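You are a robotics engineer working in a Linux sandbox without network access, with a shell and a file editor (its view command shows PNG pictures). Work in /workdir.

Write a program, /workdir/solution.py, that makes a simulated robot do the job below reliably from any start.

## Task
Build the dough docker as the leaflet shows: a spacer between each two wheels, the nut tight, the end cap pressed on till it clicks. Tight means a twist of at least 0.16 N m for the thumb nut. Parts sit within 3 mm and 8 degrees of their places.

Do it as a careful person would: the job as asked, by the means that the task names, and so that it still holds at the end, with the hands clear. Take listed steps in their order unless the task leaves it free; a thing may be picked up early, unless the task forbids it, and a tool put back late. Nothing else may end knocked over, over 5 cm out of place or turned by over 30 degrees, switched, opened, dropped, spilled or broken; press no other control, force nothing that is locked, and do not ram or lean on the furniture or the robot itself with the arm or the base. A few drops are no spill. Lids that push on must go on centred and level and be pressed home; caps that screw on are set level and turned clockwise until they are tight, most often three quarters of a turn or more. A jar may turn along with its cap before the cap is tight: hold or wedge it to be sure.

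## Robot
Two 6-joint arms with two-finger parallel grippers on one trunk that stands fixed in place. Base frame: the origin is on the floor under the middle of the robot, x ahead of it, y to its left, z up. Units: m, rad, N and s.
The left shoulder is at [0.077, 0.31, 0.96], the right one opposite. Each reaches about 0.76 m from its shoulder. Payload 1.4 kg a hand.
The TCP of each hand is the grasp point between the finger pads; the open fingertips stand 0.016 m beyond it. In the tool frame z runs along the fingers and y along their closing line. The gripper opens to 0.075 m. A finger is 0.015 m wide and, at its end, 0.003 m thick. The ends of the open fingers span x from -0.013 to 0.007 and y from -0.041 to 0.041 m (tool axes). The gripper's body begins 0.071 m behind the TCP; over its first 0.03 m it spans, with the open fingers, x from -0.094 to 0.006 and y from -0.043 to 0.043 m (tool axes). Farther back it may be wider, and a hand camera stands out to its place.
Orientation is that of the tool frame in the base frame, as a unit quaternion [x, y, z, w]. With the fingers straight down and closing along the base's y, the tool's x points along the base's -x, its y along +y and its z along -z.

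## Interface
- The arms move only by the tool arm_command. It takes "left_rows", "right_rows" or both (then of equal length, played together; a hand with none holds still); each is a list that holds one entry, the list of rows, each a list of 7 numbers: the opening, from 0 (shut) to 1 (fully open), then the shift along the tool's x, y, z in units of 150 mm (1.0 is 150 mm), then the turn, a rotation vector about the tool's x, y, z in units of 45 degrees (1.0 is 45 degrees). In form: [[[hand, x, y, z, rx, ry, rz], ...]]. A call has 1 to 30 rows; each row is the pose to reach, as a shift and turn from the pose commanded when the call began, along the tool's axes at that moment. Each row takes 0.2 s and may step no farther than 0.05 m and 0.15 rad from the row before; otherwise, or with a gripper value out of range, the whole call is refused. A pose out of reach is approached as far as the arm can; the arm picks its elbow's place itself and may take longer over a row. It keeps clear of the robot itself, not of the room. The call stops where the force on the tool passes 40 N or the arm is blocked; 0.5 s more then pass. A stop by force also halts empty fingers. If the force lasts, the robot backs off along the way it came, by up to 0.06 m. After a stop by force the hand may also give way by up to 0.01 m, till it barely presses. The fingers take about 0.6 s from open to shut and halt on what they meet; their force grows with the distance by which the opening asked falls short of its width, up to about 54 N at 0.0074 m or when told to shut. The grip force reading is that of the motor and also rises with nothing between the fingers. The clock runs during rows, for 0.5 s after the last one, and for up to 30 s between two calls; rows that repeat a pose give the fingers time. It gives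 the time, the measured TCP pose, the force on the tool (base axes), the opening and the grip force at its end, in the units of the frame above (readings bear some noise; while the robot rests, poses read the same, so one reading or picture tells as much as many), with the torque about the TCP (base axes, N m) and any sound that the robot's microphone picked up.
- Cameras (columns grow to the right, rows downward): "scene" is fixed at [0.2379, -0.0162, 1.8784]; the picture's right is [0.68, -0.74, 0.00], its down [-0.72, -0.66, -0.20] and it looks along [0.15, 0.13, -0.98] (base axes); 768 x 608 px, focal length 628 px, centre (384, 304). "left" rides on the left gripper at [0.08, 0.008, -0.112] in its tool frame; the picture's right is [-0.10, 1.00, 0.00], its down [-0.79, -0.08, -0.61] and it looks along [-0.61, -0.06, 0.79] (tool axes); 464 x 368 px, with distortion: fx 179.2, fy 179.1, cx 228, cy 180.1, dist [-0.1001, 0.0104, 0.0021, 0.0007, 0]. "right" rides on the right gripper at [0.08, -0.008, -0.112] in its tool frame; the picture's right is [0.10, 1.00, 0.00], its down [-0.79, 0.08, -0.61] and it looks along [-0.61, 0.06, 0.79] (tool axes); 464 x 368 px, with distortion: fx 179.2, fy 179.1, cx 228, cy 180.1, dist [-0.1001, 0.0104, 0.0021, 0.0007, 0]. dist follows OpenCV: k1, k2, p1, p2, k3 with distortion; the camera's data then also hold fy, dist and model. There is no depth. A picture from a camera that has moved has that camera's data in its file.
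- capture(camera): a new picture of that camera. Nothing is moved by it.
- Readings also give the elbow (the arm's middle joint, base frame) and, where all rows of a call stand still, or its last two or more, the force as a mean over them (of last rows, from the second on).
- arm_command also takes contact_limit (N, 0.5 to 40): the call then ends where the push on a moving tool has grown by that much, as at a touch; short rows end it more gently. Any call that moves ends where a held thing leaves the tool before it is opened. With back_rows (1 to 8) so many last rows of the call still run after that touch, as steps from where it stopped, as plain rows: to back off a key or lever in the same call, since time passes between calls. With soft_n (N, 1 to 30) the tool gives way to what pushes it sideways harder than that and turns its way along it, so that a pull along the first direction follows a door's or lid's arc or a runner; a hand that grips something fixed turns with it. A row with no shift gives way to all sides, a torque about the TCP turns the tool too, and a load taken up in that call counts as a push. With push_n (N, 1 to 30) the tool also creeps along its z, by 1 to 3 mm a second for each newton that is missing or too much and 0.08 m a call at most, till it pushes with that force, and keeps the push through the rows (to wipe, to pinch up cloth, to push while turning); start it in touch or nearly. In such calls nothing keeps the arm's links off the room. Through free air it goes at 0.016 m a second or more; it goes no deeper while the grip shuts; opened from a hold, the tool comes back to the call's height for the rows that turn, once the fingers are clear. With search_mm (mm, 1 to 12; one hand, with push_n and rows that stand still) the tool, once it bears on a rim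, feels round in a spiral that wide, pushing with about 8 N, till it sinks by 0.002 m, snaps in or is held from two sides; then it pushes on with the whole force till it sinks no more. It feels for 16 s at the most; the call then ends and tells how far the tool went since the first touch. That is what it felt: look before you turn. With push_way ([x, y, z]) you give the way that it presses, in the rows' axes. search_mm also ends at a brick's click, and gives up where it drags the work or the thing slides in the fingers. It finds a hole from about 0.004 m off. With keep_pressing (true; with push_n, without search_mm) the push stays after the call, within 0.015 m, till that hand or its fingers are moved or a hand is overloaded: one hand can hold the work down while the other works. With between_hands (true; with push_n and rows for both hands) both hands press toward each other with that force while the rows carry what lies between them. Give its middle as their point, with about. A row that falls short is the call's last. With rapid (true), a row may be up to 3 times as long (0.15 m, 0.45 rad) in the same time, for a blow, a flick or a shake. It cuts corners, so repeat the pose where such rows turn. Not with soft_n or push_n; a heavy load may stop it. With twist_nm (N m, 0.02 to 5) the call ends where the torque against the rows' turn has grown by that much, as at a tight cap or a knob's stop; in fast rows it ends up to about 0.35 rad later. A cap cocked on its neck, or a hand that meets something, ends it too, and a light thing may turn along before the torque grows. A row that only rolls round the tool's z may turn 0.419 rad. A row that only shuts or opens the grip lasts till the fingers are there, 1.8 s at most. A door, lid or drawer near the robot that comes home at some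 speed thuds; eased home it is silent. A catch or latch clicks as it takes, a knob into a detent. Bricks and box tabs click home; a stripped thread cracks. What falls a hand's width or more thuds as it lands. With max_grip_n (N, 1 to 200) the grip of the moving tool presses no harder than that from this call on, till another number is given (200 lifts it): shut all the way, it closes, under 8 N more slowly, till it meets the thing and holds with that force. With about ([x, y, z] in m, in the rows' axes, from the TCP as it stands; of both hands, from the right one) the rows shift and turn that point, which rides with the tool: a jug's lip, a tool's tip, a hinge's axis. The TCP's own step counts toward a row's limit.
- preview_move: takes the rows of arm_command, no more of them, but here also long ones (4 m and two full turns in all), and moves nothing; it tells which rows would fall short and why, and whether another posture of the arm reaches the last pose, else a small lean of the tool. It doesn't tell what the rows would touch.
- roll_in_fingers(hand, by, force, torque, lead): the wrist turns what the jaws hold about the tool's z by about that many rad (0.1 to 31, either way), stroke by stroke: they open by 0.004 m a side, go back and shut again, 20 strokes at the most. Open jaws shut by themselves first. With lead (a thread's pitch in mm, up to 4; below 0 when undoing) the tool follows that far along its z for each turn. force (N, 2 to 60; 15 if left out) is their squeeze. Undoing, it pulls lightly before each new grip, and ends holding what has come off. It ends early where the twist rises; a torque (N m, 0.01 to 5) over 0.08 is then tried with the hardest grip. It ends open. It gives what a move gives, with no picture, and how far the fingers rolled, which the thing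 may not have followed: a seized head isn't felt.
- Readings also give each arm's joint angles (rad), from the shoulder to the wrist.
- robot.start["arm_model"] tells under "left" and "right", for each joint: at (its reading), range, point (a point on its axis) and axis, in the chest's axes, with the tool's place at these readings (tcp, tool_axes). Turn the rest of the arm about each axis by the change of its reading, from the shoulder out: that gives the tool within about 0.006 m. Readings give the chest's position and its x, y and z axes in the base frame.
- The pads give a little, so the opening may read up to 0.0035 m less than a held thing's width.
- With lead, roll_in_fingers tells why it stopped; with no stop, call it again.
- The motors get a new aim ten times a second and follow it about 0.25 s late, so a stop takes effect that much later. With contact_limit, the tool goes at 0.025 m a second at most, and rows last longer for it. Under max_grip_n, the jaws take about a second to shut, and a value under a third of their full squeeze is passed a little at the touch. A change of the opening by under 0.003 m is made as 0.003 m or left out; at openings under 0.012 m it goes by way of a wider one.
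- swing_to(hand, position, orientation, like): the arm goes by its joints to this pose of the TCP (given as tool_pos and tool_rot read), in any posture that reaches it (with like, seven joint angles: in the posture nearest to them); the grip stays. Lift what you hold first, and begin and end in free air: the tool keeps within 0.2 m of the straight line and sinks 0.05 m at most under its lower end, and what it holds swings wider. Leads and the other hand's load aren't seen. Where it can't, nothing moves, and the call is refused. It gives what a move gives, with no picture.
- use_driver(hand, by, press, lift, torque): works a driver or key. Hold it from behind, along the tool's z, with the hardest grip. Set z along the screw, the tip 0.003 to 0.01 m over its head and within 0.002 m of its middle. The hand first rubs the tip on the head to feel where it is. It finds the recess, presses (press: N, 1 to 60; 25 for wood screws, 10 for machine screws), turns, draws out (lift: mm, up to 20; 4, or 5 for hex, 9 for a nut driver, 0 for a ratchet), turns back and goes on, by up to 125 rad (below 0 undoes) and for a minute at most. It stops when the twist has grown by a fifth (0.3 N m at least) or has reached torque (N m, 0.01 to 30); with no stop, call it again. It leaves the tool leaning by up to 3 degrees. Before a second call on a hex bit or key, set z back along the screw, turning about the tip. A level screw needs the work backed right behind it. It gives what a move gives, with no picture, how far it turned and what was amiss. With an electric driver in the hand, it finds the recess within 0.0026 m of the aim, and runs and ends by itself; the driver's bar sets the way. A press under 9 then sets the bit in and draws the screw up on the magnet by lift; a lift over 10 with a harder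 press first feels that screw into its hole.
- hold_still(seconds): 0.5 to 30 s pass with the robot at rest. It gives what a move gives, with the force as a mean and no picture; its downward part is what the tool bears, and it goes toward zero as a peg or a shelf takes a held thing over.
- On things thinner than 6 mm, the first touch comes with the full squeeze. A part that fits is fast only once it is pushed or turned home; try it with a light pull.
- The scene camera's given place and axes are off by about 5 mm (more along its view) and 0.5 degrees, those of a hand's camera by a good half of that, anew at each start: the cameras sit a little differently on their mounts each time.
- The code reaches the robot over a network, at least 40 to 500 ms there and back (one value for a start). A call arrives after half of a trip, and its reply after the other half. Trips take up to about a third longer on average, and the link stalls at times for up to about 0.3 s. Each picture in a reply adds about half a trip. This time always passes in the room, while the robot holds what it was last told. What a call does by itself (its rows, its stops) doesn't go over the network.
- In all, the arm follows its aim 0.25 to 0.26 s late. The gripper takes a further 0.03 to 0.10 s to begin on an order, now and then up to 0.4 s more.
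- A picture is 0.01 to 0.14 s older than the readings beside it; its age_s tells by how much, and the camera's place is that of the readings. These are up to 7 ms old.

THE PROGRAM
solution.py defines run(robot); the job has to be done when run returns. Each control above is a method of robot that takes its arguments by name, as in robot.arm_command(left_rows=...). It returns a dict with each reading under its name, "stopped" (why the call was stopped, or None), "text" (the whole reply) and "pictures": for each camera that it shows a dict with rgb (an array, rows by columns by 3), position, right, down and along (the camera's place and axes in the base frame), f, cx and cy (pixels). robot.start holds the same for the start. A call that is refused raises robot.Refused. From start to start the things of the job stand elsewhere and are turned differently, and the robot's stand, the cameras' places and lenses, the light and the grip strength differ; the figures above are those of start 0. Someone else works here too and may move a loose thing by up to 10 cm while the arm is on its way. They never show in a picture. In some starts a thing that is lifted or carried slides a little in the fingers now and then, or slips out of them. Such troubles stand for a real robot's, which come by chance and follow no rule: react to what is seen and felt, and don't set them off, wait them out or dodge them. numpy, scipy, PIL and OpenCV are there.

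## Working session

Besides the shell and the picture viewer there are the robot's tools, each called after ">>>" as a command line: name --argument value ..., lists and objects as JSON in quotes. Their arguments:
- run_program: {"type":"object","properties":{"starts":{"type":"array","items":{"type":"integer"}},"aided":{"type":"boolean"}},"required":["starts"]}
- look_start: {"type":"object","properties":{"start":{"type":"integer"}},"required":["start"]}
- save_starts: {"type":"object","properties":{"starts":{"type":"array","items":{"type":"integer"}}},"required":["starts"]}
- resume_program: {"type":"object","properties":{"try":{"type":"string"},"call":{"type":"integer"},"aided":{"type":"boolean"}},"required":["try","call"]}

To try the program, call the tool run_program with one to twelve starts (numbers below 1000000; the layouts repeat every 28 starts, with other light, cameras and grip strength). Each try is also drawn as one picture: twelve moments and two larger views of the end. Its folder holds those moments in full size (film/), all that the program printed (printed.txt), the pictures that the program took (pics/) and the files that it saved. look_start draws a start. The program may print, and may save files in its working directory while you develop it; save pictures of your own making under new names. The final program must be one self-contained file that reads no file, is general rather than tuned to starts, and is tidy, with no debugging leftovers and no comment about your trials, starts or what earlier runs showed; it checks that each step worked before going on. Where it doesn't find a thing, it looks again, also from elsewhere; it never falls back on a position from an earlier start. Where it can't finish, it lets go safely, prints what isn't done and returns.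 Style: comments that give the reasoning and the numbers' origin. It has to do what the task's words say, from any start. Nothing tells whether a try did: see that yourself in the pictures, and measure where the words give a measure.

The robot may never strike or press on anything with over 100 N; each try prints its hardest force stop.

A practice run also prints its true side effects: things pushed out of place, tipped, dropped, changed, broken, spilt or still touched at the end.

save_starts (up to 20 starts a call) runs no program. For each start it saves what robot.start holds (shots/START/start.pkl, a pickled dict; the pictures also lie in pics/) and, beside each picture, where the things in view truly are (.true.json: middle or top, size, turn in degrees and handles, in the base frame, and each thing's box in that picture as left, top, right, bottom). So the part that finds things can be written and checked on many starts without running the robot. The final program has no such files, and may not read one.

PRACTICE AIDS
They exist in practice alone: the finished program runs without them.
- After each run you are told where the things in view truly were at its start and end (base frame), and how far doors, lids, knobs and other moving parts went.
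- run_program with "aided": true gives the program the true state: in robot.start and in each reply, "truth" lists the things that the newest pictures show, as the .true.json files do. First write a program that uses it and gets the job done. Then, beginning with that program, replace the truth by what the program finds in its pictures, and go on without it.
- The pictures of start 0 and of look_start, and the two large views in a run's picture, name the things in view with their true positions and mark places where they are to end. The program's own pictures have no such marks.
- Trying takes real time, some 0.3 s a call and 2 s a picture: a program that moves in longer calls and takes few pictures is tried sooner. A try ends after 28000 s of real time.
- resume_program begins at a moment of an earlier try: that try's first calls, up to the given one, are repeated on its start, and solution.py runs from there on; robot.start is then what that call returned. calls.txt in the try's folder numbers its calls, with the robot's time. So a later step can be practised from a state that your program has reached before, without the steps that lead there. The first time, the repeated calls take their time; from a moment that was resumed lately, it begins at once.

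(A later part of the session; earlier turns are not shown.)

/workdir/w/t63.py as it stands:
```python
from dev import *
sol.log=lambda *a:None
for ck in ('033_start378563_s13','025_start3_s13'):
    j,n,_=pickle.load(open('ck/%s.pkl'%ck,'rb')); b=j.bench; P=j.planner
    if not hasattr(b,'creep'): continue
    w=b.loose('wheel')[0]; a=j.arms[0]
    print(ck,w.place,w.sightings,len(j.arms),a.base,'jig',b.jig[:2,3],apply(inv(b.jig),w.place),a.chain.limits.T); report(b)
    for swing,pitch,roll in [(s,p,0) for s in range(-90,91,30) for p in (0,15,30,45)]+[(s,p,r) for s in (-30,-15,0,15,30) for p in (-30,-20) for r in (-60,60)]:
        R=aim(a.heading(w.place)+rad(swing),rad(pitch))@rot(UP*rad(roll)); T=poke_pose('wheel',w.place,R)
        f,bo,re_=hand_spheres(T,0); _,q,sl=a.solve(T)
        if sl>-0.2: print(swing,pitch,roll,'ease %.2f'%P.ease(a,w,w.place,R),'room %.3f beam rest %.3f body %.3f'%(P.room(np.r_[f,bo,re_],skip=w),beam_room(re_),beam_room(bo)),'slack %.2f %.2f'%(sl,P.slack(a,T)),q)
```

```bash
cd /workdir/w; cat src/g_job.py
```

```text
# ----------------------------------------------------------------------------------------------------- the job

GRIP = 45  # N: firm enough that a part does not tilt in the fingers when it misses the tip
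NUT_GRIP = 30  # N: enough for the twist below
HOVER = 0.006  # a held part waits this far over the tip
PECK = 0.009  # and is then sent this far below it, which is as deep as the cap goes by itself
TWIST = 0.25  # N m: the 0.16 asked for and a margin for the joints' friction; the grip slips at about 0.4


class Held:
    """A part in a hand: its pose in the tool frame, the grasp that took it and the opening that it keeps."""

    def __init__(self, kind, pose_in_tool, taken_at, width):
        self.kind, self.pose, self.taken_at, self.width = kind, pose_in_tool, taken_at, width


class Search:
    """The odds of where a held part seats on the axle, from where the pictures put that: ahead and sideways.

    The pictures tell least well how far ahead it is. A bore finds the rounded tip from about 1.3 mm aside or beyond,
    and from twice as far short of it, since a hand slides forwards as it presses.
    """
    GRID = np.mgrid[-20:21, -10:11].reshape(2, -1).T * 0.0003

    def __init__(self, expected, spread):
        self.places = expected + self.GRID
        self.odds = (1 + ((self.GRID / spread) ** 2).sum(-1) / 6) ** -4

    def finds(self, offsets):
        off = (self.places - offsets[..., None, :] - [0.0008, 0]) / [0.002, 0.0013]
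        return 1 / (1 + np.exp((np.linalg.norm(off, axis=-1) - 1) / 0.25))

    def best(self):
        return self.places[(self.finds(self.places) @ self.odds).argmax()]

    def missed(self, offset):
        self.odds = self.odds * (1 - 0.9 * self.finds(offset))


class Job:
    def __init__(self, robot):
        self.bench = Bench(robot)
        self.planner = Planner(self.bench)
        self.arms, self.busy = list(self.bench.arms.values()), None
        self.failed_grasps = []
        # How far ahead each hand's parts have seated on the axle. The first guess is short, as a hand slides forwards.
        self.seats = {arm: [-0.002] for arm in self.arms}
        self.held_aside = {arm: [] for arm in self.arms}  # how far off the middle of each hand its parts have shown

    # Getting about, and looking

    def travel(self, arm, *goals):
        """Take a hand to a pose and on through some more, after the other one has made room. Tells if it got there."""
        if self.busy not in (None, arm):
            self.park(self.busy)
        self.busy = arm
        if not arm.in_step and not arm.held:
            arm.move(self.planner.above(arm, arm.tool()))
            arm.resync()
        stopped = arm.move(*self.planner.route(arm, goals[0]), *goals[1:], stride=0.03 if arm.held else 0.04)
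        if stopped: log('travel stopped', stopped, arm.reply['text'])
        return not stopped

    def park(self, arm):
        side = np.sign(arm.base[1])
        rest = pose([*(arm.base + [0.25, side * 0.17]), 1.0], aim(side * 0.6, 0.25))
        arm.move(*self.planner.route(arm, rest), stride=0.04)
        self.busy = None

    def peer(self, arm, place, swing, pitch):
        """Take a picture with the hand at a place, as little pitched as it can be there. Gives the view or None."""
        for more in (0, 10, 20):
            T = pose(place, aim(arm.heading(place) + np.radians(swing), np.radians(pitch + more)))
            if self.planner.slack(arm, T) > 0.1 and self.planner.hand_room(T, OPEN) > 0.015:
                self.travel(arm, T)
                return self.bench.look(arm)
        return None

    def short_of(self, arm, place, back, z, out=0.0):
        """A point on an arm's way to a place, or on a way that is swung outwards from that by some degrees."""
        ahead = rot(UP * (arm.heading(place) + np.sign(arm.base[1]) * np.radians(out)))[:, 0]
        return np.r_[arm.base, z] + np.clip(np.linalg.norm(place[:2] - arm.base) - back, 0.3, 0.55) * ahead

    def survey(self):
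        """Find the jig, then look at the table and the axle with each hand from the postures it will work in."""
        bench = self.bench
        bench.look(picture=bench.robot.start['pictures']['scene'])
        for arm in self.arms:
            self.park(arm)
            arm.resync()
        bench.look()
        for arm in self.arms:
            for way in ring(0.3, 12)[[0, 1, -1]]:
                if len(bench.screws) < 2:
                    self.peer(arm, np.r_[arm.base, 1.05] + way, 0, 30)
        if len(bench.screws) < 2:
            raise Unfinished('the jig was not found')
        # From farther than 0.64 m a hand can't come down the axle with a level part.
        self.arms = [arm for arm in self.arms if np.linalg.norm(bench.axle(0)[:2] - arm.base) < 0.64]
        for arm in self.arms:
            # Short of the axle (m), over its tip (m), pitch, the hand's swing and the arm's swing outwards (degrees).
            for back, over, pitch, swing, out in ((0.2, 0.09, 15, 0, 0), (0.12, 0.06, 15, 30, 22),
                                                  (0.1, 0.05, 25, -30, 22), (0.02, 0.05, 35, -30, 0),
                                                  (0.02, 0.045, 35, 30, 0), (0.03, 0.045, 25, 0, 0)):
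                self.peer(arm, self.short_of(arm, bench.axle(0), back, TIP + over, out), swing, pitch)
            bench.unsettle()

    def look_round(self, kind, count):
        """Search the table, from overhead and then from close by, till some number of a kind are known to lie on it."""
        bench = self.bench
        if self.busy:
            self.park(self.busy)
        bench.look()
        for spot in apply(bench.jig, [(x, y, 0) for x in (0.1, -0.12) for y in (-0.1, 0.1, -0.25, 0.25)]):
            if len(bench.loose(kind)) < count:
                arm = min(self.arms, key=lambda a: np.linalg.norm(spot[:2] - a.base))
                self.peer(arm, self.short_of(arm, spot, 0.08, CARRY), 0, 15)
        return len(bench.loose(kind)) >= count

    # Taking a part

    def approach(self, arm, part, pose_for):
        """Bring the hand to just over its pose for a part, by sight. Gives that part anew, or None if it is gone."""
        bench, over, goal = self.bench, UP * 0.017, pose_for(part)
        arm.lags[0, 1] = 0
        if not self.travel(arm, shifted(goal, 2 * over), shifted(goal, 1.4 * over), shifted(goal, over)):
            return None
        for _ in range(3):
            view = bench.look(arm)
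            part = next((p for p in bench.loose(part.kind) if np.linalg.norm(p.place - part.place) < 0.006), None)
            if part is None:
                log('! gone')
                return None
            if not bench.recognise(view, arm, part) and part.sightings < 2:
                log('! struck off')
                bench.parts.remove(part)
                return None
            log('over', arm.miss() * 1000)
            arm.learn()
            goal = pose_for(part)
            if np.linalg.norm(arm.miss(goal)[:2]) < 0.003:
                break
            arm.move(shifted(goal, 1.6 * over), shifted(goal, over), stride=0.006)
        return part

    def see_held(self, arm, view):
        """Correct the place of a part that has just been gripped, by its picture."""
        held, tool = arm.held, arm.tool()
        self.bench.mask(view, arm, jig=False, held=False)
        T = tool @ held.pose
        uv, score = view.match(held.kind, T)
        if score > 0.78:
            expected, slope = view.lens.slopes(view.T, T[None, :3, 3])
            log('held px', uv - expected[0], 'score %.2f' % score)
            unsure = rot(UP * heading_of(tool)) * [0.001 if held.kind == 'wheel' else 0.0004, 0.001, 0.0003]
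            A = slope[0] @ unsure
            shift = unsure @ A.T @ np.linalg.solve(A @ A.T + 0.3 ** 2 * np.eye(2), uv - expected[0])
            held.pose = inv(tool) @ shifted(T, shift)
        if score > 0.9:
            self.held_aside[arm].append(held.pose[1, 3])
        if score <= 0.78: log('held unseen', score)
        # The fingers centre every part alike, so all pictures so far tell more than the last one.
        held.pose[1, 3] = np.median(self.held_aside[arm] or 0)

    def pick(self, part, arm, yaw, pitch):
        """Take a part from the table; tells whether it is in the hand."""
        bench, kind = self.bench, part.kind

        def pose_for(target):
            return grasp_pose(kind, target.place, self.planner.snap(target, yaw), pitch)

        arm.opening = ready_width(kind)
        part = self.approach(arm, part, pose_for)
        # The picture from close by may show that something else has come to lie in the fingers' way.
        if part is None or self.planner.hand_room(pose_for(part), arm.opening, skip=part) < -0.002:
            if part: log('! crowded')
            return False
        if arm.move(pose_for(part), stride=0.004):
            return False
        goal = arm.goal
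        log('down', arm.miss() * 1000)
        # A part that is held by the pads' very corner tilts easily. From 3.5 N on the fingers are on the table already.
        if kind != 'wheel' and arm.miss()[2] > 0.001 and arm.force[2] < 3.5:
            arm.move(shifted(goal, -UP * min(1.5 * arm.miss()[2], 0.006)), stride=0.002)
            log('deeper', arm.miss(goal) * 1000)
        arm.grip(0, max_grip_n=GRIP)
        bench.parts.remove(part)
        if abs(arm.width + 0.0015 - 2 * SIZE[kind][0]) > 0.003:  # the pads give by about 1.5 mm
            log('bad width', arm.width)
            if arm.width > 0.005:
                bench.lay(kind, part.place, part.yaw)
            arm.grip(ready_width(kind))
            arm.move(shifted(goal, UP * 0.03), stride=0.01)
            bench.look(arm)
            return False
        arm.held = Held(kind, inv(arm.tool()) @ pose(part.place), goal, arm.width)
        view = bench.look(arm)
        log('grasp off', arm.miss(goal) * 1000, 'width %.1f' % (arm.width * 1000))
        # Flat pads only push a part sideways, but a wheel's pins also draw it towards its seat on the fingers.
        tool, place = arm.tool(), part.place
        if kind == 'wheel':
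            place[:2] += 0.5 * (tool - goal)[:2, 3]
        arm.held.pose = inv(tool) @ pose(place, rot(UP * (heading_of(tool) + np.pi / 2 - np.pi / PINS)))
        arm.held.pose[1, 3] = 0
        self.see_held(arm, view)
        log('held', arm.held.pose[:3, 3] * 1000)
        arm.move(shifted(goal, UP * 0.025), stride=0.008)
        return True

    def drag(self, part, arm, R, shift):
        """Draw a part over the table, with a corner of the shut fingertips pressed lightly into its bore."""
        arm.opening = 0
        part = self.approach(arm, part, lambda target: poke_pose(target.kind, target.place, R))
        if part is None:
            return
        touch = poke_pose(part.kind, part.place, R)
        # 8 mm make about 3 N, under which the soft arm would slide outwards by half as much.
        pressed = shifted(touch, rot(UP * arm.heading(part.place)) @ [-0.004, 0, -0.008])
        arm.move(touch, pressed, stride=0.003)
        log('drag down', arm.miss(touch) * 1000, arm.force)
        arm.move(shifted(pressed, shift), stride=0.004)
        log('drag end', arm.miss(shifted(touch, shift)) * 1000, arm.force)
        arm.move(shifted(touch, shift + UP * 0.035), stride=0.008)
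        self.bench.parts.remove(part)
        self.bench.lay(part.kind, part.place + shift, part.yaw)
        self.bench.look(arm)

    def holds(self, arm):
        """Whether the part is still between the fingers."""
        if arm.held and arm.width < arm.held.width - 0.003:
            log('lost', arm.width, arm.reply['text'])
            arm.held = None
        return arm.held is not None

    def put_back(self, arm):
        """Set the held part down where it was taken from."""
        held, goal = arm.held, arm.held.taken_at
        self.travel(arm, shifted(goal, UP * 0.025))
        arm.move(goal, stride=0.004)
        T = arm.tool() @ held.pose
        arm.grip(ready_width(held.kind))
        arm.held = None
        self.bench.lay(held.kind, T[:3, 3], rotvec(T[:3, :3])[2])
        self.failed_grasps.append((arm, T[:3, 3], heading_of(goal)))
        arm.move(shifted(goal, UP * 0.03), stride=0.01)
        self.bench.look(arm)

    def take(self, kind):
        """Get a part of some kind into a hand. Gives the arm and its heading at the axle."""
        bench, searched, drags = self.bench, False, 0
        for _ in range(20):
            # A part that has failed three times where it lies is moved before it is tried again.
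            parts = [part for part in bench.loose(kind)
                     if sum(np.linalg.norm(place - part.place) < 0.02 for _, place, _ in self.failed_grasps) < 3]
            plan = self.planner.grasp(parts, self.arms, self.failed_grasps)
            if plan:
                part, arm, yaw, pitch, yaw_at_axle = plan
                log('---', kind, arm.side, part.place, np.degrees([yaw, pitch, yaw_at_axle]), 't', arm.reply['t'])
                if self.pick(part, arm, yaw, pitch):
                    return arm, yaw_at_axle
                self.failed_grasps.append((arm, part.place, yaw))
            elif not searched:
                log('! no plan', kind, [p.place for p in self.bench.loose(kind)])
                searched = self.look_round(kind, ORDER[len(bench.stacked):].count(kind)) or bool(bench.loose(kind))
            else:
                for part in bench.loose(kind):
                    plan = self.planner.drag(part, self.arms, drags)
                    if plan:
                        log('drag', kind, part.place, plan[0].side, np.degrees(rotvec(plan[1])), plan[2])
                        self.drag(part, *plan)
                        break
                searched, drags = False, drags + 1
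        raise Unfinished(f'no {kind} could be picked up')

    # Threading it on

    def over_axle(self, arm, yaw, z, offset=(0, 0)):
        """The hand's pose that has the held part level and centred on the axle, with its underside at a height."""
        held = arm.held.pose
        R = held[:3, :3].T
        R = rot(UP * (yaw - heading_of(R))) @ R
        middle = self.bench.axle(z + SIZE[arm.held.kind][1] / 2) + rot(UP * yaw) @ [*offset, 0]
        return pose(middle - R @ held[:3, 3], R)

    def hover(self, arm, yaw, offset, arrived):
        """Bring the held part to rest just over the tip. Gives how far off it is still, or None if it is lost."""
        for _ in range(3):
            if not arrived:
                arm.move(*arm.run_in(self.over_axle(arm, yaw, TIP + HOVER, offset)), stride=0.01)
            if not self.holds(arm):
                return None
            self.bench.look(arm)
            arm.learn(sideways=0.7)
            miss = arm.miss(self.over_axle(arm, yaw, TIP + HOVER, offset), yaw)
            log('hover', arm.miss() * 1000, 'off', miss * 1000, 'axle', self.bench.axle(0)[:2] * 1000)
            if abs(miss[0]) < 0.0018 and abs(miss[1]) < 0.0008 and miss[2] > 0.002 - HOVER:
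                break
            arrived = False
        return miss[:2]

    def thread_on(self, arm, yaw, doubt):
        """Set the held part down on the tip until it sinks on. Gives the offset where it did, or None.

        The arm is so soft that a part which misses presses with under 5 N and shows as a hand that stays high.
        """
        expected = np.array([np.median(self.seats[arm][-5:]), 0.0006])  # 0.6 mm of the run-in wear off on the way down
        search, arrived = Search(expected, doubt * np.array([0.0012, 0.0007])), False
        for _ in range(2):
            if not arrived and self.holds(arm):
                arrived = self.travel(arm, *arm.run_in(self.over_axle(arm, yaw, TIP + HOVER, search.best())))
        for _ in range(10 if arrived else 0):
            offset = search.best()
            miss = self.hover(arm, yaw, offset, arrived)
            if miss is None:
                break
            arm.clicked = False
            arm.move(self.over_axle(arm, yaw, TIP - PECK, offset), stride=0.003)
            log('peck', offset * 1000, arm.miss(yaw=yaw) * 1000)
            self.bench.unsettle()
            arm.on_axle, arrived = arm.miss()[2] < PECK - 0.004 and self.holds(arm), False
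            if arm.on_axle:
                # The axle draws the hand along to the seat; sideways the loose frame gives way instead.
                self.seats[arm].append(offset[0] + arm.miss(yaw=yaw)[0])
                return np.array([self.seats[arm][-1], (offset[1] + expected[1]) / 2])
            search.missed(offset + 0.7 * miss)
            arm.move(shifted(arm.goal, UP * (PECK + HOVER + 0.004)), stride=0.01)
            if not self.holds(arm):
                break
        return None

    def slide_down(self, arm, yaw, offset):
        """Lower a part that is on the axle as far as the hand can."""
        bench, kind = self.bench, arm.held.kind
        # The tip may come up between the fingers as far as their roots; the part slides down the rest by itself.
        low = max(RESTS.get(kind, bench.stack_top() + 0.003), TIP - 0.054 / -arm.goal[2, 2] - SIZE[kind][1] / 2)
        # The shaft is a little thicker than the thread. A part that is held off centre catches on that step, though
        # it slips over it once it is free. Where it would then slide a long way, it is first tried a little aside.
        step = max(low, THREAD - 0.007)
        asides = [(0, 0), (-0.001, 0), (0.001, 0), (0, 0.001), (0, -0.001)]
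        for i, aside in enumerate(asides if THREAD - bench.stack_top() > 0.11 else asides[:1]):
            lift = [self.over_axle(arm, yaw, THREAD + 0.007, offset + aside)] if i else []
            arm.move(*lift, self.over_axle(arm, yaw, step, offset + aside), stride=0.005)
            log('step', arm.miss() * 1000)
            if not self.holds(arm):
                break
            if arm.miss()[2] < 0.0045:
                if low < step:
                    arm.move(self.over_axle(arm, yaw, low, offset + aside), stride=0.008)
                    log('low', arm.miss() * 1000)
                break

    def let_go(self, arm, kind):
        """Open the hand at the axle and raise it over the tip."""
        arm.grip(2 * SIZE[kind][0] + 0.012)
        if arm.sounds: log('! let go', arm.sounds)
        arm.held = None
        arm.move(shifted(arm.goal, UP * (TIP + 0.035 - arm.goal[2, 3])), stride=0.02)
        arm.on_axle = False

    def sweep(self, arm):
        """Stroke down the axle with a finger on each side of it, to free a part that hangs on the way."""
        pitch, low = np.radians(35), max(self.bench.stack_top() + 0.004, TIP - 0.05)
        yaw = self.planner.at_axle(arm, pitch, low)
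        if yaw is not None:
            arm.opening = 0.014
            self.travel(arm, *arm.run_in(self.planner.round_axle(yaw, pitch, TIP + HOVER)))
            arm.move(self.planner.round_axle(yaw, pitch, low), stride=0.005)
            self.let_go(arm, 'bush')

    def has_arrived(self, arm):
        """Whether the part that was let go is in its place. It has been felt on the axle, so no picture need tell."""
        bench, kind = self.bench, self.bench.stacked[-1]
        verdicts = [bench.top_is_there(bench.look(arm), arm)]
        for swing in (0, 30, -30):
            if verdicts[-1]:
                return True
            log('! verdicts', verdicts)
            if verdicts == [False, False] or verdicts == [None, False, False]:
                if self.look_round(kind, ORDER[len(bench.stacked):].count(kind) + 1):
                    return False
                self.sweep(arm)
            view = self.peer(arm, self.short_of(arm, bench.axle(0), 0.03, TIP + 0.025), swing, 15)
            verdicts.append(None if view is None else bench.top_is_there(view, arm))
        if verdicts[-2:] == [False, False]:
            raise Unfinished(f'a {kind} is neither on the stack nor on the table')
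        return True

    def press_home(self, arm):
        """Push the cap on till it clicks; tells whether it did.

        The arm gives some millimetres to a newton, and would slide forwards and tilt as it is sent down. That would tip
        the loose frame, so each step also takes out what the hand has strayed by.
        """
        start, relaxed = arm.tool(), shifted(arm.commanded, UP * 0.004)
        for _ in range(20):
            shift, tilt = (arm.tool() - start)[:3, 3], rotvec(arm.tool()[:3, :3] @ start[:3, :3].T)
            # Beyond 25 N, 5 mm aside or 9 mm down without a click, the cap is jammed or not on the axle.
            if arm.clicked or arm.force[2] > 25 or np.linalg.norm(shift[:2]) > 0.005 or shift[2] < -0.009:
                break
            command = pose(arm.commanded[:3, 3] - [*shift[:2], 0.005], rot(-tilt) @ arm.commanded[:3, :3])
            stopped = arm.play(steps(arm.commanded, command, 0.003))
            log('press', shift * 1000, arm.force, arm.sounds)
            if stopped:
                break
        arm.play(steps(arm.commanded, relaxed, 0.015))
        return arm.clicked

    def add(self, kind):
        """Put the next part on the stack."""
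        bench = self.bench
        for attempt in range(6):
            arm, yaw = self.take(kind)
            offset = self.thread_on(arm, yaw, 1 + 0.4 * attempt)
            if offset is not None and kind == 'cap' and not self.press_home(arm):
                arm.move(shifted(arm.goal, UP * 0.03), stride=0.005)
                arm.on_axle, offset = False, None
            if offset is None:
                if self.holds(arm):
                    self.put_back(arm)
                else:
                    self.look_round(kind, ORDER[len(bench.stacked):].count(kind))
                continue
            if kind != 'cap':
                self.slide_down(arm, yaw, offset)
            self.let_go(arm, kind)
            bench.stack(kind)
            if self.has_arrived(arm):
                return
            bench.unstack()
        raise Unfinished(f'a {kind} would not go on the axle')

    # Tightening the nut

    def tighten(self):
        """Turn the nut down its thread, stroke by stroke, until it has stopped two strokes running."""
        bench, (radius, height) = self.bench, SIZE['nut']
        arm, pitch, yaws = self.planner.stroke(self.arms)
        if len(yaws) < 5:
            raise Unfinished('no hand can swing round the nut')
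        log('stroke', arm.side, np.degrees(pitch), len(yaws), 't', arm.reply['t'])

        def around(yaw, over=0.001):
            return self.planner.round_axle(yaw, pitch, bench.stack_top() - height + over)

        def look_from(yaw):
            arm.opening = ready_width('nut')
            self.travel(arm, *arm.run_in(around(yaw, 0.025)))
            return bench.look(arm)

        stops = 0
        for _ in range(int(10 * 2 * np.pi / (yaws[0] - yaws[-1]))):  # the thread has six turns to go
            if arm.on_axle:
                arm.play([arm.command(around(yaw)) for yaw in yaws[-2::-1]])
                arm.goal = around(yaws[0])
            else:
                look_from(yaws[0])
                arm.learn()
                arm.move(around(yaws[0]), stride=0.005)
            arm.on_axle, start = True, arm.miss()
            log('back', start * 1000)
            if np.abs(start).max() > 0.0025:
                arm.learn(sideways=0.7)
            arm.grip(0, max_grip_n=NUT_GRIP)
            gripped = abs(arm.width + 0.0015 - 2 * radius) < 0.0025
            stopped = gripped and arm.play([arm.command(around(yaw)) for yaw in yaws[1:]], twist_nm=TWIST)
            turned = (yaws[0] - arm.yaw() + 1) % (2 * np.pi) - 1
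            log('turn %.0f' % np.degrees(turned), 'w %.1f' % (arm.width * 1000), arm.miss(around(arm.yaw())) * 1000, arm.torque, stopped, arm.sounds)
            bench.tops[-1] = max(SEAT + height, bench.stack_top() - LEAD * turned / (2 * np.pi))
            if gripped and not stopped:
                stops = 0
                arm.grip(ready_width('nut'))
                continue
            # A tight nut stops the next stroke within a few degrees; a chance rise of the joints' friction does not.
            if stopped and 'torque' in stopped:
                stops = stops + 1 if turned < 0.6 else 1
            arm.goal = arm.tool()
            self.let_go(arm, 'nut')
            bench.unsettle()
            if stops == 2:
                break
        else:
            raise Unfinished('the nut did not become tight')
        bench.tops[-1] = SEAT + height
        seen = [bench.top_is_there(look_from(yaw), arm) for yaw in (yaws[len(yaws) // 6], yaws[len(yaws) * 2 // 3])]
        log('seen', seen)
        if seen == [False, False]:
            raise Unfinished('the nut binds before it is down on the stack')

    # The whole of it

    def build(self):
        self.survey()
        for kind in ORDER:
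            self.add(kind)
            if kind == 'nut':
                self.tighten()

    def clear_away(self):
        """Let go of what is still held, where it can't fall, and take the hands out of the way."""
        arm = self.busy
        if arm:
            if self.holds(arm) and not arm.on_axle:
                self.put_back(arm)
            elif arm.on_axle:
                arm.goal = arm.tool()
                self.let_go(arm, arm.held.kind if arm.held else 'nut')
            self.park(arm)


def run(robot):
    job = Job(robot)
    try:
        job.build()
        print('The dough docker is built.')
    except Exception as trouble:  # whatever has gone wrong, the hands still have to let go
        print(f'Not finished: {trouble}. Not yet on the axle:', ', '.join(ORDER[len(job.bench.stacked):]) or 'nothing')
    try:
        job.clear_away()
    except robot.Refused as trouble:
        print(f'The hands are not clear of the work: {trouble}')


def log(*a):
    print(*a)
```

```bash
cd /workdir/w; cat dev.py; cat src/a_base.py; python3 t63.py
```

```text
import sys; sys.path.insert(0,'/workdir/w')
import pickle, time, json
import sol
from sol import *
from lib import Log, load
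from vis import sheet, truth
np.set_printoptions(precision=2,suppress=True,linewidth=200)
def report(b,start=None):
    x=b.fit.x; sd=np.sqrt(np.diag(b.fit.cov))
    for a in b.arms.values():
        e=x[a.errors.index]
        print(a.side,'off',np.degrees(e[:6]),'sag',np.degrees(e[6:12]),'dir',np.degrees(e[12:18]),'bt',e[18:21]*1000,'br',np.degrees(e[21:24]),'mt',e[24:27]*1000,'mr',np.degrees(e[27:30]))
    print('parts',{k:sum(p.kind==k for p in b.parts) for k in SIZE},'unknowns',len(x))
    if b.jig is not None: print('jig',b.jig[:2,3]*1000,np.degrees(rotvec(b.jig[:3,:3])[2]),[apply(inv(b.jig),x[m])*1000 for m in b.screws.values()])
    if start is not None:
        T=truth(start); d=[min((t[1]-p.place for t in T if t[0]==p.kind),key=np.linalg.norm) for p in b.parts if p.kind!='cap']
        d=np.array(d)*1000; print('truth-est mean',d.mean(0),'sd',d.std(0))
def resid(b,shot):
    if not shot.seen: return '-'
    m,px,W=zip(*shot.seen); uv,_,_=b.fit.predict(shot,m); r=np.linalg.norm(px-uv,axis=1)
    return 'n %d med %.2f max %.2f shake %.1f'%(len(r),np.median(r),r.max(),np.linalg.norm(shot.shake))
class Fake:
    def __init__(s,start): s.start=start
import os
class Rob(Log):
    def __init__(s,robot,n=0): Log.__init__(s,robot); s.n=n
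    def __getattr__(s,n):
        g=Log.__getattr__(s,n)
        def f(**kw):
            s.n+=1; r=g(**kw)
            return r
        return f
def startno(): return int(os.getcwd().split('start')[-1].split('_')[0])
def attach(j,r):
    j.bench.robot=r
    for a in j.bench.arms.values(): a.robot=r
def save(j,tag,extra=None):
    r=j.bench.robot; attach(j,None)
    pickle.dump((j,r.n,extra),open('/workdir/w/ck/%s_%s.pkl'%(os.path.basename(os.getcwd()),tag),'wb'))
    attach(j,r); print('CK',tag,'call',r.n)
def restore(robot,name):
    j,n,extra=pickle.load(open('/workdir/w/ck/%s.pkl'%name,'rb')); attach(j,Rob(robot,n))
    return j,extra
def heading(a,p): d=p[:2]-a.base; return np.arctan2(d[1],d[0])
rad=np.radians
def st(a,lab,T=None):
    print(lab,'w %.1f'%(a.width*1000),'F',a.force,'M',a.torque,'g',a.reply[a.side+'_finger_force'],'' if T is None else (a.tool()-T)[:3,3]*1000,a.reply['stopped'] or '',[l for l in a.reply['text'].split('\n') if not l.startswith(('left','right','chest','t:'))])
def crops(run,idx,box=(150,90,310,220),S=3,n=4):
    L=load('/workdir/runs/'+run); pics=[p for n_,kw,r in L[1:] for p in r['pictures'].values()]
    sheet([cv2.resize(pics[i]['rgb'][box[1]:box[3],box[0]:box[2],::-1],None,fx=S,fy=S,interpolation=cv2.INTER_CUBIC) for i in (idx if idx else range(len(pics)))],n)
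def replay(run,ck):
    """views of a run with their fitted poses: list of (call, View, shot)"""
    j,n,_=pickle.load(open('/workdir/w/ck/%s.pkl'%ck,'rb')); b=j.bench
    out=[]
    for i,(nm,kw,r) in enumerate(load('/workdir/runs/'+run)):
        for c,p in r['pictures'].items():
            if nm=='start' or c=='scene': continue
            T=camera_pose(p); s=[s for s in b.fit.shots if s.posture is not None and np.allclose(s.read,T,atol=1e-7)]
            if s: out.append((i,c,p,s[0]))
    return j,out
class Replay:
    """feeds a run's logged replies back, whatever is asked"""
    def __init__(s,run,after=0):
        s.L=load('/workdir/runs/'+run); s.start=s.L[0][2]; s.i=after; s.n=after; s.Refused=ZeroDivisionError
    def __getattr__(s,name):
        def f(**kw):
            s.i+=1; s.n+=1
            if s.i>=len(s.L): raise EOFError
            n,k,r=s.L[s.i]
            assert n==name,(s.i,n,name)
            return r
        return f
def draw(v,solids,box=(170,110,300,200),S=6,lines=(),label=''):
    im=cv2.resize(v.rgb[box[1]:box[3],box[0]:box[2],::-1],None,fx=S,fy=S,interpolation=cv2.INTER_CUBIC)
    f=lambda P:np.round(((v.px(P)-box[:2]+0.5)*S-0.5)*16).astype('i4')
    for s in solids: cv2.polylines(im,[cv2.convexHull(f(s))],True,(0,255,0),1,cv2.LINE_AA,4)
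    for s in lines: cv2.polylines(im,[f(s)],False,(0,0,255),1,cv2.LINE_AA,4)
    cv2.putText(im,label,(3,14),0,0.5,(0,0,255),1)
    return im
def plot(x,ys,label='',W=300,H=130,ylim=None,grid=()):
    im=np.full((H,W,3),255,'u1'); lo,hi=ylim or (min(map(np.min,ys)),max(map(np.max,ys)))
    fx=lambda v:(np.asarray(v)-x[0])/(x[-1]-x[0])*(W-1)
    for g in grid: cv2.line(im,(int(fx(g)),0),(int(fx(g)),H),(210,210,210))
    for y,c in zip(ys,[(255,0,0),(0,0,255),(0,150,0),(0,0,0)]):
        cv2.polylines(im,[np.c_[fx(x),(H-3)*(hi-y)/(hi-lo+1e-9)].astype('i4')],False,c,1,cv2.LINE_AA)
    cv2.putText(im,label,(3,12),0,0.4,(0,0,0),1); cv2.rectangle(im,(0,0),(W-1,H-1),0); return im
def snap(j,a,name):
    p=j.bench.robot.capture(camera=a.side)['pictures'][a.side]; return p
class DJob(Job):
    """the real job, with checkpoints"""
    def add(s,kind):
        Job.add(s,kind); save(s,'s%d'%len(s.bench.stacked))
    def survey(s):
        Job.survey(s); save(s,"s0"); print("parts",[len(s.bench.loose(k)) for k in SIZE])
    def tighten(s):
        Job.tighten(s); s.tight=True; save(s,'tight')
def carry_on(j,robot,upto=17):
    try:
        if j.bench.jig is None: j.survey()
        while len(j.bench.stacked)<upto:
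            if len(j.bench.stacked)==16 and not getattr(j,'tight',0): j.tighten()
            j.add(ORDER[len(j.bench.stacked)])
        print('BUILT',len(j.bench.stacked))
    except (Unfinished,robot.Refused) as e: print('! NOT FINISHED',repr(e))
    j.clear_away()
def calls(run,items,box=(150,90,310,220),S=3,n=4):
    """crops of the first hand picture at or after each call number"""
    L=load('/workdir/runs/'+run); out=[]
    for c in items:
        while not [k for k in L[c][2]['pictures'] if k!='scene']: c+=1
        p=list(L[c][2]['pictures'].values())[0]['rgb']
        im=cv2.resize(p[box[1]:box[3],box[0]:box[2],::-1],None,fx=S,fy=S,interpolation=cv2.INTER_CUBIC); cv2.putText(im,'%s %d'%(run[4:],c),(3,14),0,0.5,(0,0,255),1); out.append(im)
    return out
def tofile():
    import builtins
    f=open('log.txt','w')
    def lg(*a): builtins.print(*a,file=f,flush=True)
    sol.log=lg; globals()['print']=lg

class DropJob(DJob):
    """practice only: opens the fingers once on the way to the axle, to exercise the recovery"""
    todo={}
    def thread_on(s,arm,yaw,doubt):
        share=s.todo.pop(len(s.bench.stacked),None)
        if share is not None:
            goal=s.over_axle(arm,yaw,TIP+HOVER+0.016); cmds=[arm.commanded]
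            for g in s.planner.route(arm,goal): cmds+=steps(cmds[-1],arm.command(g),0.03)
            k=max(1,int(share*(len(cmds)-1))); cmds=cmds[1:k+1]+[cmds[k]]*6
            arm.goal=goal
            arm.play(cmds,[0]*k+[arm.held.width+0.02]*3+[0]*3)
            print('! forced drop',arm.held.kind,arm.tool()[:3,3],arm.sounds)
        return DJob.thread_on(s,arm,yaw,doubt)
"""Build the dough docker: stack its parts on the upright axle, tighten the nut, press on the cap.

The arms' readings are degrees off, while a bore leaves about a millimetre of play. So every picture goes into one
least-squares fit of the arms' errors, the cameras' mounts and the places of the parts, and the hands are then
commanded through the fitted errors.

Each part is found, picked up by sight, set on the axle's tip until it is felt to sink on, lowered and then looked for
on the stack. The nut is turned till the twist stops the hand twice running, and the cap is pressed till it clicks.
"""
import re

import cv2
import numpy as np
from scipy.spatial.transform import Rotation

# Lengths are in m. The sizes of the parts, the jig and the hand were measured in calibrated camera pictures.
TABLE = 0.740
SIZE = {'bush': (0.0095, 0.008), 'wheel': (0.0168, 0.0088), 'spacer': (0.012, 0.008),  # radius and height
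        'nut': (0.015, 0.012), 'cap': (0.0078, 0.0148)}
BORE = 0.0046  # radius
PINS = 10  # on a wheel
PIN_REACH = 0.029  # from the wheel's middle
STACK = ['bush'] + ['wheel', 'spacer'] * 6 + ['wheel', 'bush']  # the leaflet's order, from the bottom up
ORDER = STACK + ['nut', 'cap']

# The jig's frame has its origin on the axle and its x along the handle.
FOOT, TIP = 0.762, 0.9125  # the heights of the axle's ends
THREAD = 0.8898  # where the thread ends and the plain shaft begins
AXLE_RADIUS = 0.0038
LEAD = 0.00125  # M8
RESTS = {'nut': 0.8966, 'cap': 0.903}  # the undersides of the nut on the thread's first turn, and of the cap when home
SEAT = 0.8891  # the tight nut's underside
FRAME_PLAY = (-0.003, -0.003), (0.012, 0.003)  # the jig's blocks let the frame slide only towards its handle
HANDLE = (0.113, 0.825)  # x and z of the blue grip's middle
SCREWS = [(x, y, 0.751) for x in (-0.0205, 0.153) for y in (-0.0285, 0.0285)]
# What stands round the work, in that frame: x from, x to, y from, y to, top.
JIG = [(-0.031, 0.164, -0.036, 0.036, 0.751), (-0.024, 0.06, -0.022, 0.022, 0.762),  # the plate and its blocks
       (0.036, 0.17, -0.014, 0.014, 0.84), (0.105, 0.162, -0.024, 0.024, 0.835)]  # the handle and its rest
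ROOM = [*[(0.185 + 0.02 * i, 1.0, -0.05, 0.8, TABLE + 0.05 * (i + 1)) for i in range(7)],  # the leaning leaflets
        (0.28, 0.5, -0.28, -0.09, 0.775), (0.1, 0.5, 0.43, 0.8, 0.785),  # the tins, the cakes
        (-0.3, 1.0, -1.0, -0.29, 0.875)]  # the counter
NEAR_EDGE = -0.23  # x of the table's front edge

# From the robot's description.
OPEN = 0.075
FINGER_END = 0.016  # how far the fingertips stand beyond the TCP
IN_FRONT = (0.48, 0.1)  # a point well within both arms' reach, round which the table is looked for
UP = np.array([0.0, 0.0, 1.0])


class Unfinished(Exception):
    """A step that could not be done."""


# ---------------------------------------------------------------------------------------------------- geometry

def rot(vector):
    return cv2.Rodrigues(np.asarray(vector, float))[0]


def rotvec(R):
    return Rotation.from_matrix(R).as_rotvec()


def pose(p=(0, 0, 0), R=np.eye(3)):
    T = np.eye(4)
    T[:3, :3], T[:3, 3] = R, p
    return T


def inv(T):
    return pose(-T[:3, :3].T @ T[:3, 3], T[:3, :3].T)


def apply(T, points):
    return np.asarray(points) @ T[:3, :3].T + T[:3, 3]


def turn(vector, point):
    """The rotation by a rotation vector about a point."""
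    R = rot(vector)
    return pose(point - R @ point, R)


def shifted(T, shift):
    return pose(shift) @ T


def aim(yaw, pitch):
    """A hand with a level closing line, whose fingers lean from straight down by pitch towards the heading yaw."""
    return rot([0, 0, yaw]) @ rot([0, -pitch, 0]) @ np.diag([-1.0, 1.0, -1.0])


def heading_of(T):
    return np.arctan2(-T[0, 1], T[1, 1])


def ring(radius, n=24):
    a = np.arange(n) * 2 * np.pi / n
    return np.c_[radius * np.cos(a), radius * np.sin(a), np.zeros(n)]


def ramp(x, zero, one):
    return np.clip((x - zero) / (one - zero), 0, 1)


def outer_radius(kind):
    return PIN_REACH if kind == 'wheel' else SIZE[kind][0]


def part_solids(kind, yaw=0.0):
    """A part as convex point sets round its middle: a disc and, for a wheel, its conical pins."""
    radius, height = SIZE[kind]
    solids = [np.r_[ring(radius) + UP * height / 2, ring(radius) - UP * height / 2]]
    if kind == 'wheel':
        section = ring(1, 8)[:, [2, 0, 1]]
        pin = np.r_[section * 0.0033 + [radius - 0.001, 0, 0], section * 0.001 + [PIN_REACH, 0, 0]]
        solids += [pin @ rot([0, 0, yaw + 2 * np.pi * i / PINS]).T for i in range(PINS)]
    return solids


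def finger_solids(sign, width):
    """One finger in the tool frame: its slim tip and its thick root. y counts outwards from the pad."""
    knee = [(0.005, 0, -0.017), (0.005, 0.0085, -0.017), (-0.04, 0, -0.017)]
    tip = [(x, y, FINGER_END) for x in (0.004, -0.006) for y in (0, 0.0018)]
    root = [(x, y, -0.055) for x in (0.005, -0.094) for y in (0, 0.026)]
    return [(np.array(end + knee) + [0, width / 2, 0]) * [1, sign, 1] for end in (tip, root)]


033_start378563_s13 [0.16 0.43 0.74] 2 1 [0.06 0.3 ] jig [0.43 0.36] [-0.14  0.24  0.74] [[-2.58 -1.54  0.45 -1.54  0.03 -2.06]
 [ 3.02  2.06  3.05  1.54  3.11  2.06]]
left off [-0.01 -0.17  0.37  5.3  -0.59 -1.62] sag [ 0.    0.04 -0.01  0.2   0.65 -0.  ] dir [-0.05 -0.02 -0.01 -0.   -0.03 -0.01] bt [14.51 -3.69 -7.23] br [-0.4  -0.78  0.  ] mt [-0.52  1.32  2.84] mr [-0.1   0.3  -0.02]
right off [0. 0. 0. 0. 0. 0.] sag [0. 0. 0. 0. 0. 0.] dir [0. 0. 0. 0. 0. 0.] bt [0. 0. 0.] br [0. 0. 0.] mt [0. 0. 0.] mr [0. 0. 0.]
parts {'bush': 1, 'wheel': 1, 'spacer': 0, 'nut': 1, 'cap': 1} unknowns 129
jig [430.55 360.92] 44.952078523043625 [array([-20.77, -28.42, 752.75]), array([-20.25,  28.33, 752.  ]), array([153.02, -28.42, 751.01])]
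-90 0 0 ease 0.00 room 0.051 beam rest 0.000 body -0.034 slack 0.28 -1.00 [-0.78  0.03  2.78  0.24  1.6  -1.39]
-90 15 0 ease 0.00 room 0.052 beam rest -0.020 body -0.028 slack 0.29 -1.00 [-1.02 -0.01  2.77  0.31  1.33 -1.63]
-90 30 0 ease 0.00 room 0.051 beam rest -0.008 body -0.034 slack 0.10 0.10 [-1.31  0.12  2.68  0.45  1.11 -1.96]
-60 0 0 ease 0.00 room 0.060 beam rest 0.003 body -0.016 slack 0.35 -1.00 [-0.83  0.09  2.71  0.25  1.6  -0.91]
-60 15 0 ease 0.00 room 0.051 beam rest -0.017 body -0.031 slack 0.25 -1.00 [-1.02 -0.04  2.81  0.17  1.36 -1.1 ]
-60 30 0 ease 0.00 room 0.039 beam rest -0.018 body -0.037 slack 0.20 -1.00 [-1.33 -0.06  2.86  0.16  1.07 -1.39]
-60 45 0 ease 0.00 room 0.032 beam rest -0.014 body -0.038 slack 0.25 -1.00 [-1.63  0.13  2.81  0.27  0.82 -1.79]
-30 0 0 ease 0.00 room 0.021 beam rest -0.041 body -0.006 slack 0.40 0.40 [-0.91  0.13  2.66  0.26  1.6  -0.47]
-30 15 0 ease 0.00 room 0.010 beam rest -0.050 body -0.021 slack 0.22 -1.00 [-1.02 -0.07  2.84  0.06  1.45 -0.57]
-30 30 0 ease 0.00 room 0.005 beam rest -0.060 body -0.034 slack 0.03 -1.00 [-1.25 -0.24  3.02 -0.11  1.21 -0.74]
0 0 0 ease 0.00 room -0.003 beam rest -0.054 body -0.000 slack 0.42 0.42 [-1.    0.15  2.63  0.26  1.6  -0.04]
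0 15 0 ease 0.00 room -0.025 beam rest -0.080 body -0.013 slack 0.20 -1.00 [-1.02 -0.08  2.85  0.01  1.57 -0.06]
0 30 0 ease 0.00 room -0.050 beam rest -0.097 body -0.027 slack -0.05 -0.05 [-1.05 -0.34  3.11 -0.25  1.53 -0.08]
30 0 0 ease 0.00 room 0.021 beam rest -0.025 body -0.000 slack 0.41 0.41 [-1.1   0.14  2.64  0.26  1.6   0.39]
30 15 0 ease 0.00 room 0.010 beam rest -0.027 body -0.015 slack 0.21 -1.00 [-1.01 -0.07  2.84  0.04  1.71  0.45]
30 30 0 ease 0.00 room 0.005 beam rest -0.034 body -0.037 slack -0.01 -0.01 [-0.84 -0.28  3.06 -0.18  1.89  0.57]
30 45 0 ease 0.00 room 0.005 beam rest -0.041 body -0.058 slack -0.19 -0.19 [-0.53 -0.25  3.25 -0.49  2.2   0.77]
60 0 0 ease 0.00 room 0.060 beam rest -0.001 body -0.016 slack 0.37 0.37 [-1.19  0.1   2.69  0.25  1.6   0.82]
60 15 0 ease 0.00 room 0.051 beam rest -0.016 body -0.030 slack 0.24 -1.00 [-1.01 -0.05  2.82  0.13  1.81  0.98]
60 30 0 ease 0.00 room 0.039 beam rest -0.022 body -0.034 slack 0.14 -1.00 [-0.72 -0.11  2.92  0.06  2.1   1.24]
60 45 0 ease 0.00 room 0.032 beam rest -0.009 body -0.038 slack 0.14 -1.00 [-0.39  0.06  2.91  0.1   2.38  1.62]
-30 -30 -60 ease 0.00 room 0.095 beam rest 0.043 body 0.026 slack 0.80 0.80 [-0.89  0.59  2.2   0.73  1.83  0.66]
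-30 -30 60 ease 0.00 room 0.099 beam rest 0.057 body 0.014 slack 0.75 0.75 [-0.65  0.55  2.3   0.71  1.72 -1.23]
-30 -20 -60 ease 0.00 room 0.070 beam rest 0.020 body 0.016 slack 0.70 0.70 [-0.94  0.43  2.36  0.57  1.77  0.57]
-30 -20 60 ease 0.00 room 0.083 beam rest 0.039 body -0.002 slack 0.59 0.59 [-0.68  0.38  2.46  0.55  1.69 -1.27]
-15 -30 -60 ease 0.00 room 0.100 beam rest 0.057 body 0.026 slack 0.77 0.77 [-1.    0.6   2.18  0.77  1.76  0.8 ]
-15 -30 60 ease 0.00 room 0.103 beam rest 0.060 body 0.018 slack 0.78 0.78 [-0.76  0.58  2.24  0.76  1.64 -1.09]
-15 -20 -60 ease 0.00 room 0.090 beam rest 0.037 body 0.015 slack 0.71 0.71 [-1.03  0.43  2.34  0.59  1.72  0.74]
-15 -20 60 ease 0.00 room 0.088 beam rest 0.042 body 0.002 slack 0.65 0.65 [-0.77  0.41  2.4   0.58  1.63 -1.1 ]
0 -30 -60 ease 0.00 room 0.101 beam rest 0.060 body 0.026 slack 0.76 0.76 [-1.11  0.6   2.18  0.78  1.68  0.93]
0 -30 60 ease 0.00 room 0.101 beam rest 0.063 body 0.021 slack 0.76 0.76 [-0.86  0.6   2.2   0.78  1.56 -0.95]
0 -20 -60 ease 0.00 room 0.094 beam rest 0.040 body 0.012 slack 0.70 0.70 [-1.12  0.43  2.35  0.6   1.66  0.9 ]
0 -20 60 ease 0.00 room 0.094 beam rest 0.044 body 0.006 slack 0.69 0.69 [-0.86  0.43  2.37  0.6   1.57 -0.94]
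15 -30 60 ease 0.00 room 0.100 beam rest 0.051 body 0.023 slack 0.76 0.76 [-0.97  0.6   2.18  0.78  1.48 -0.82]
15 -20 60 ease 0.00 room 0.090 beam rest 0.028 body 0.009 slack 0.71 0.71 [-0.95  0.44  2.35  0.6   1.51 -0.78]
30 -30 60 ease 0.00 room 0.095 beam rest 0.033 body 0.025 slack 0.78 0.78 [-1.08  0.59  2.19  0.75  1.41 -0.68]
30 -20 60 ease 0.00 room 0.070 beam rest 0.008 body 0.012 slack 0.71 0.71 [-1.04  0.43  2.35  0.58  1.45 -0.62]
```

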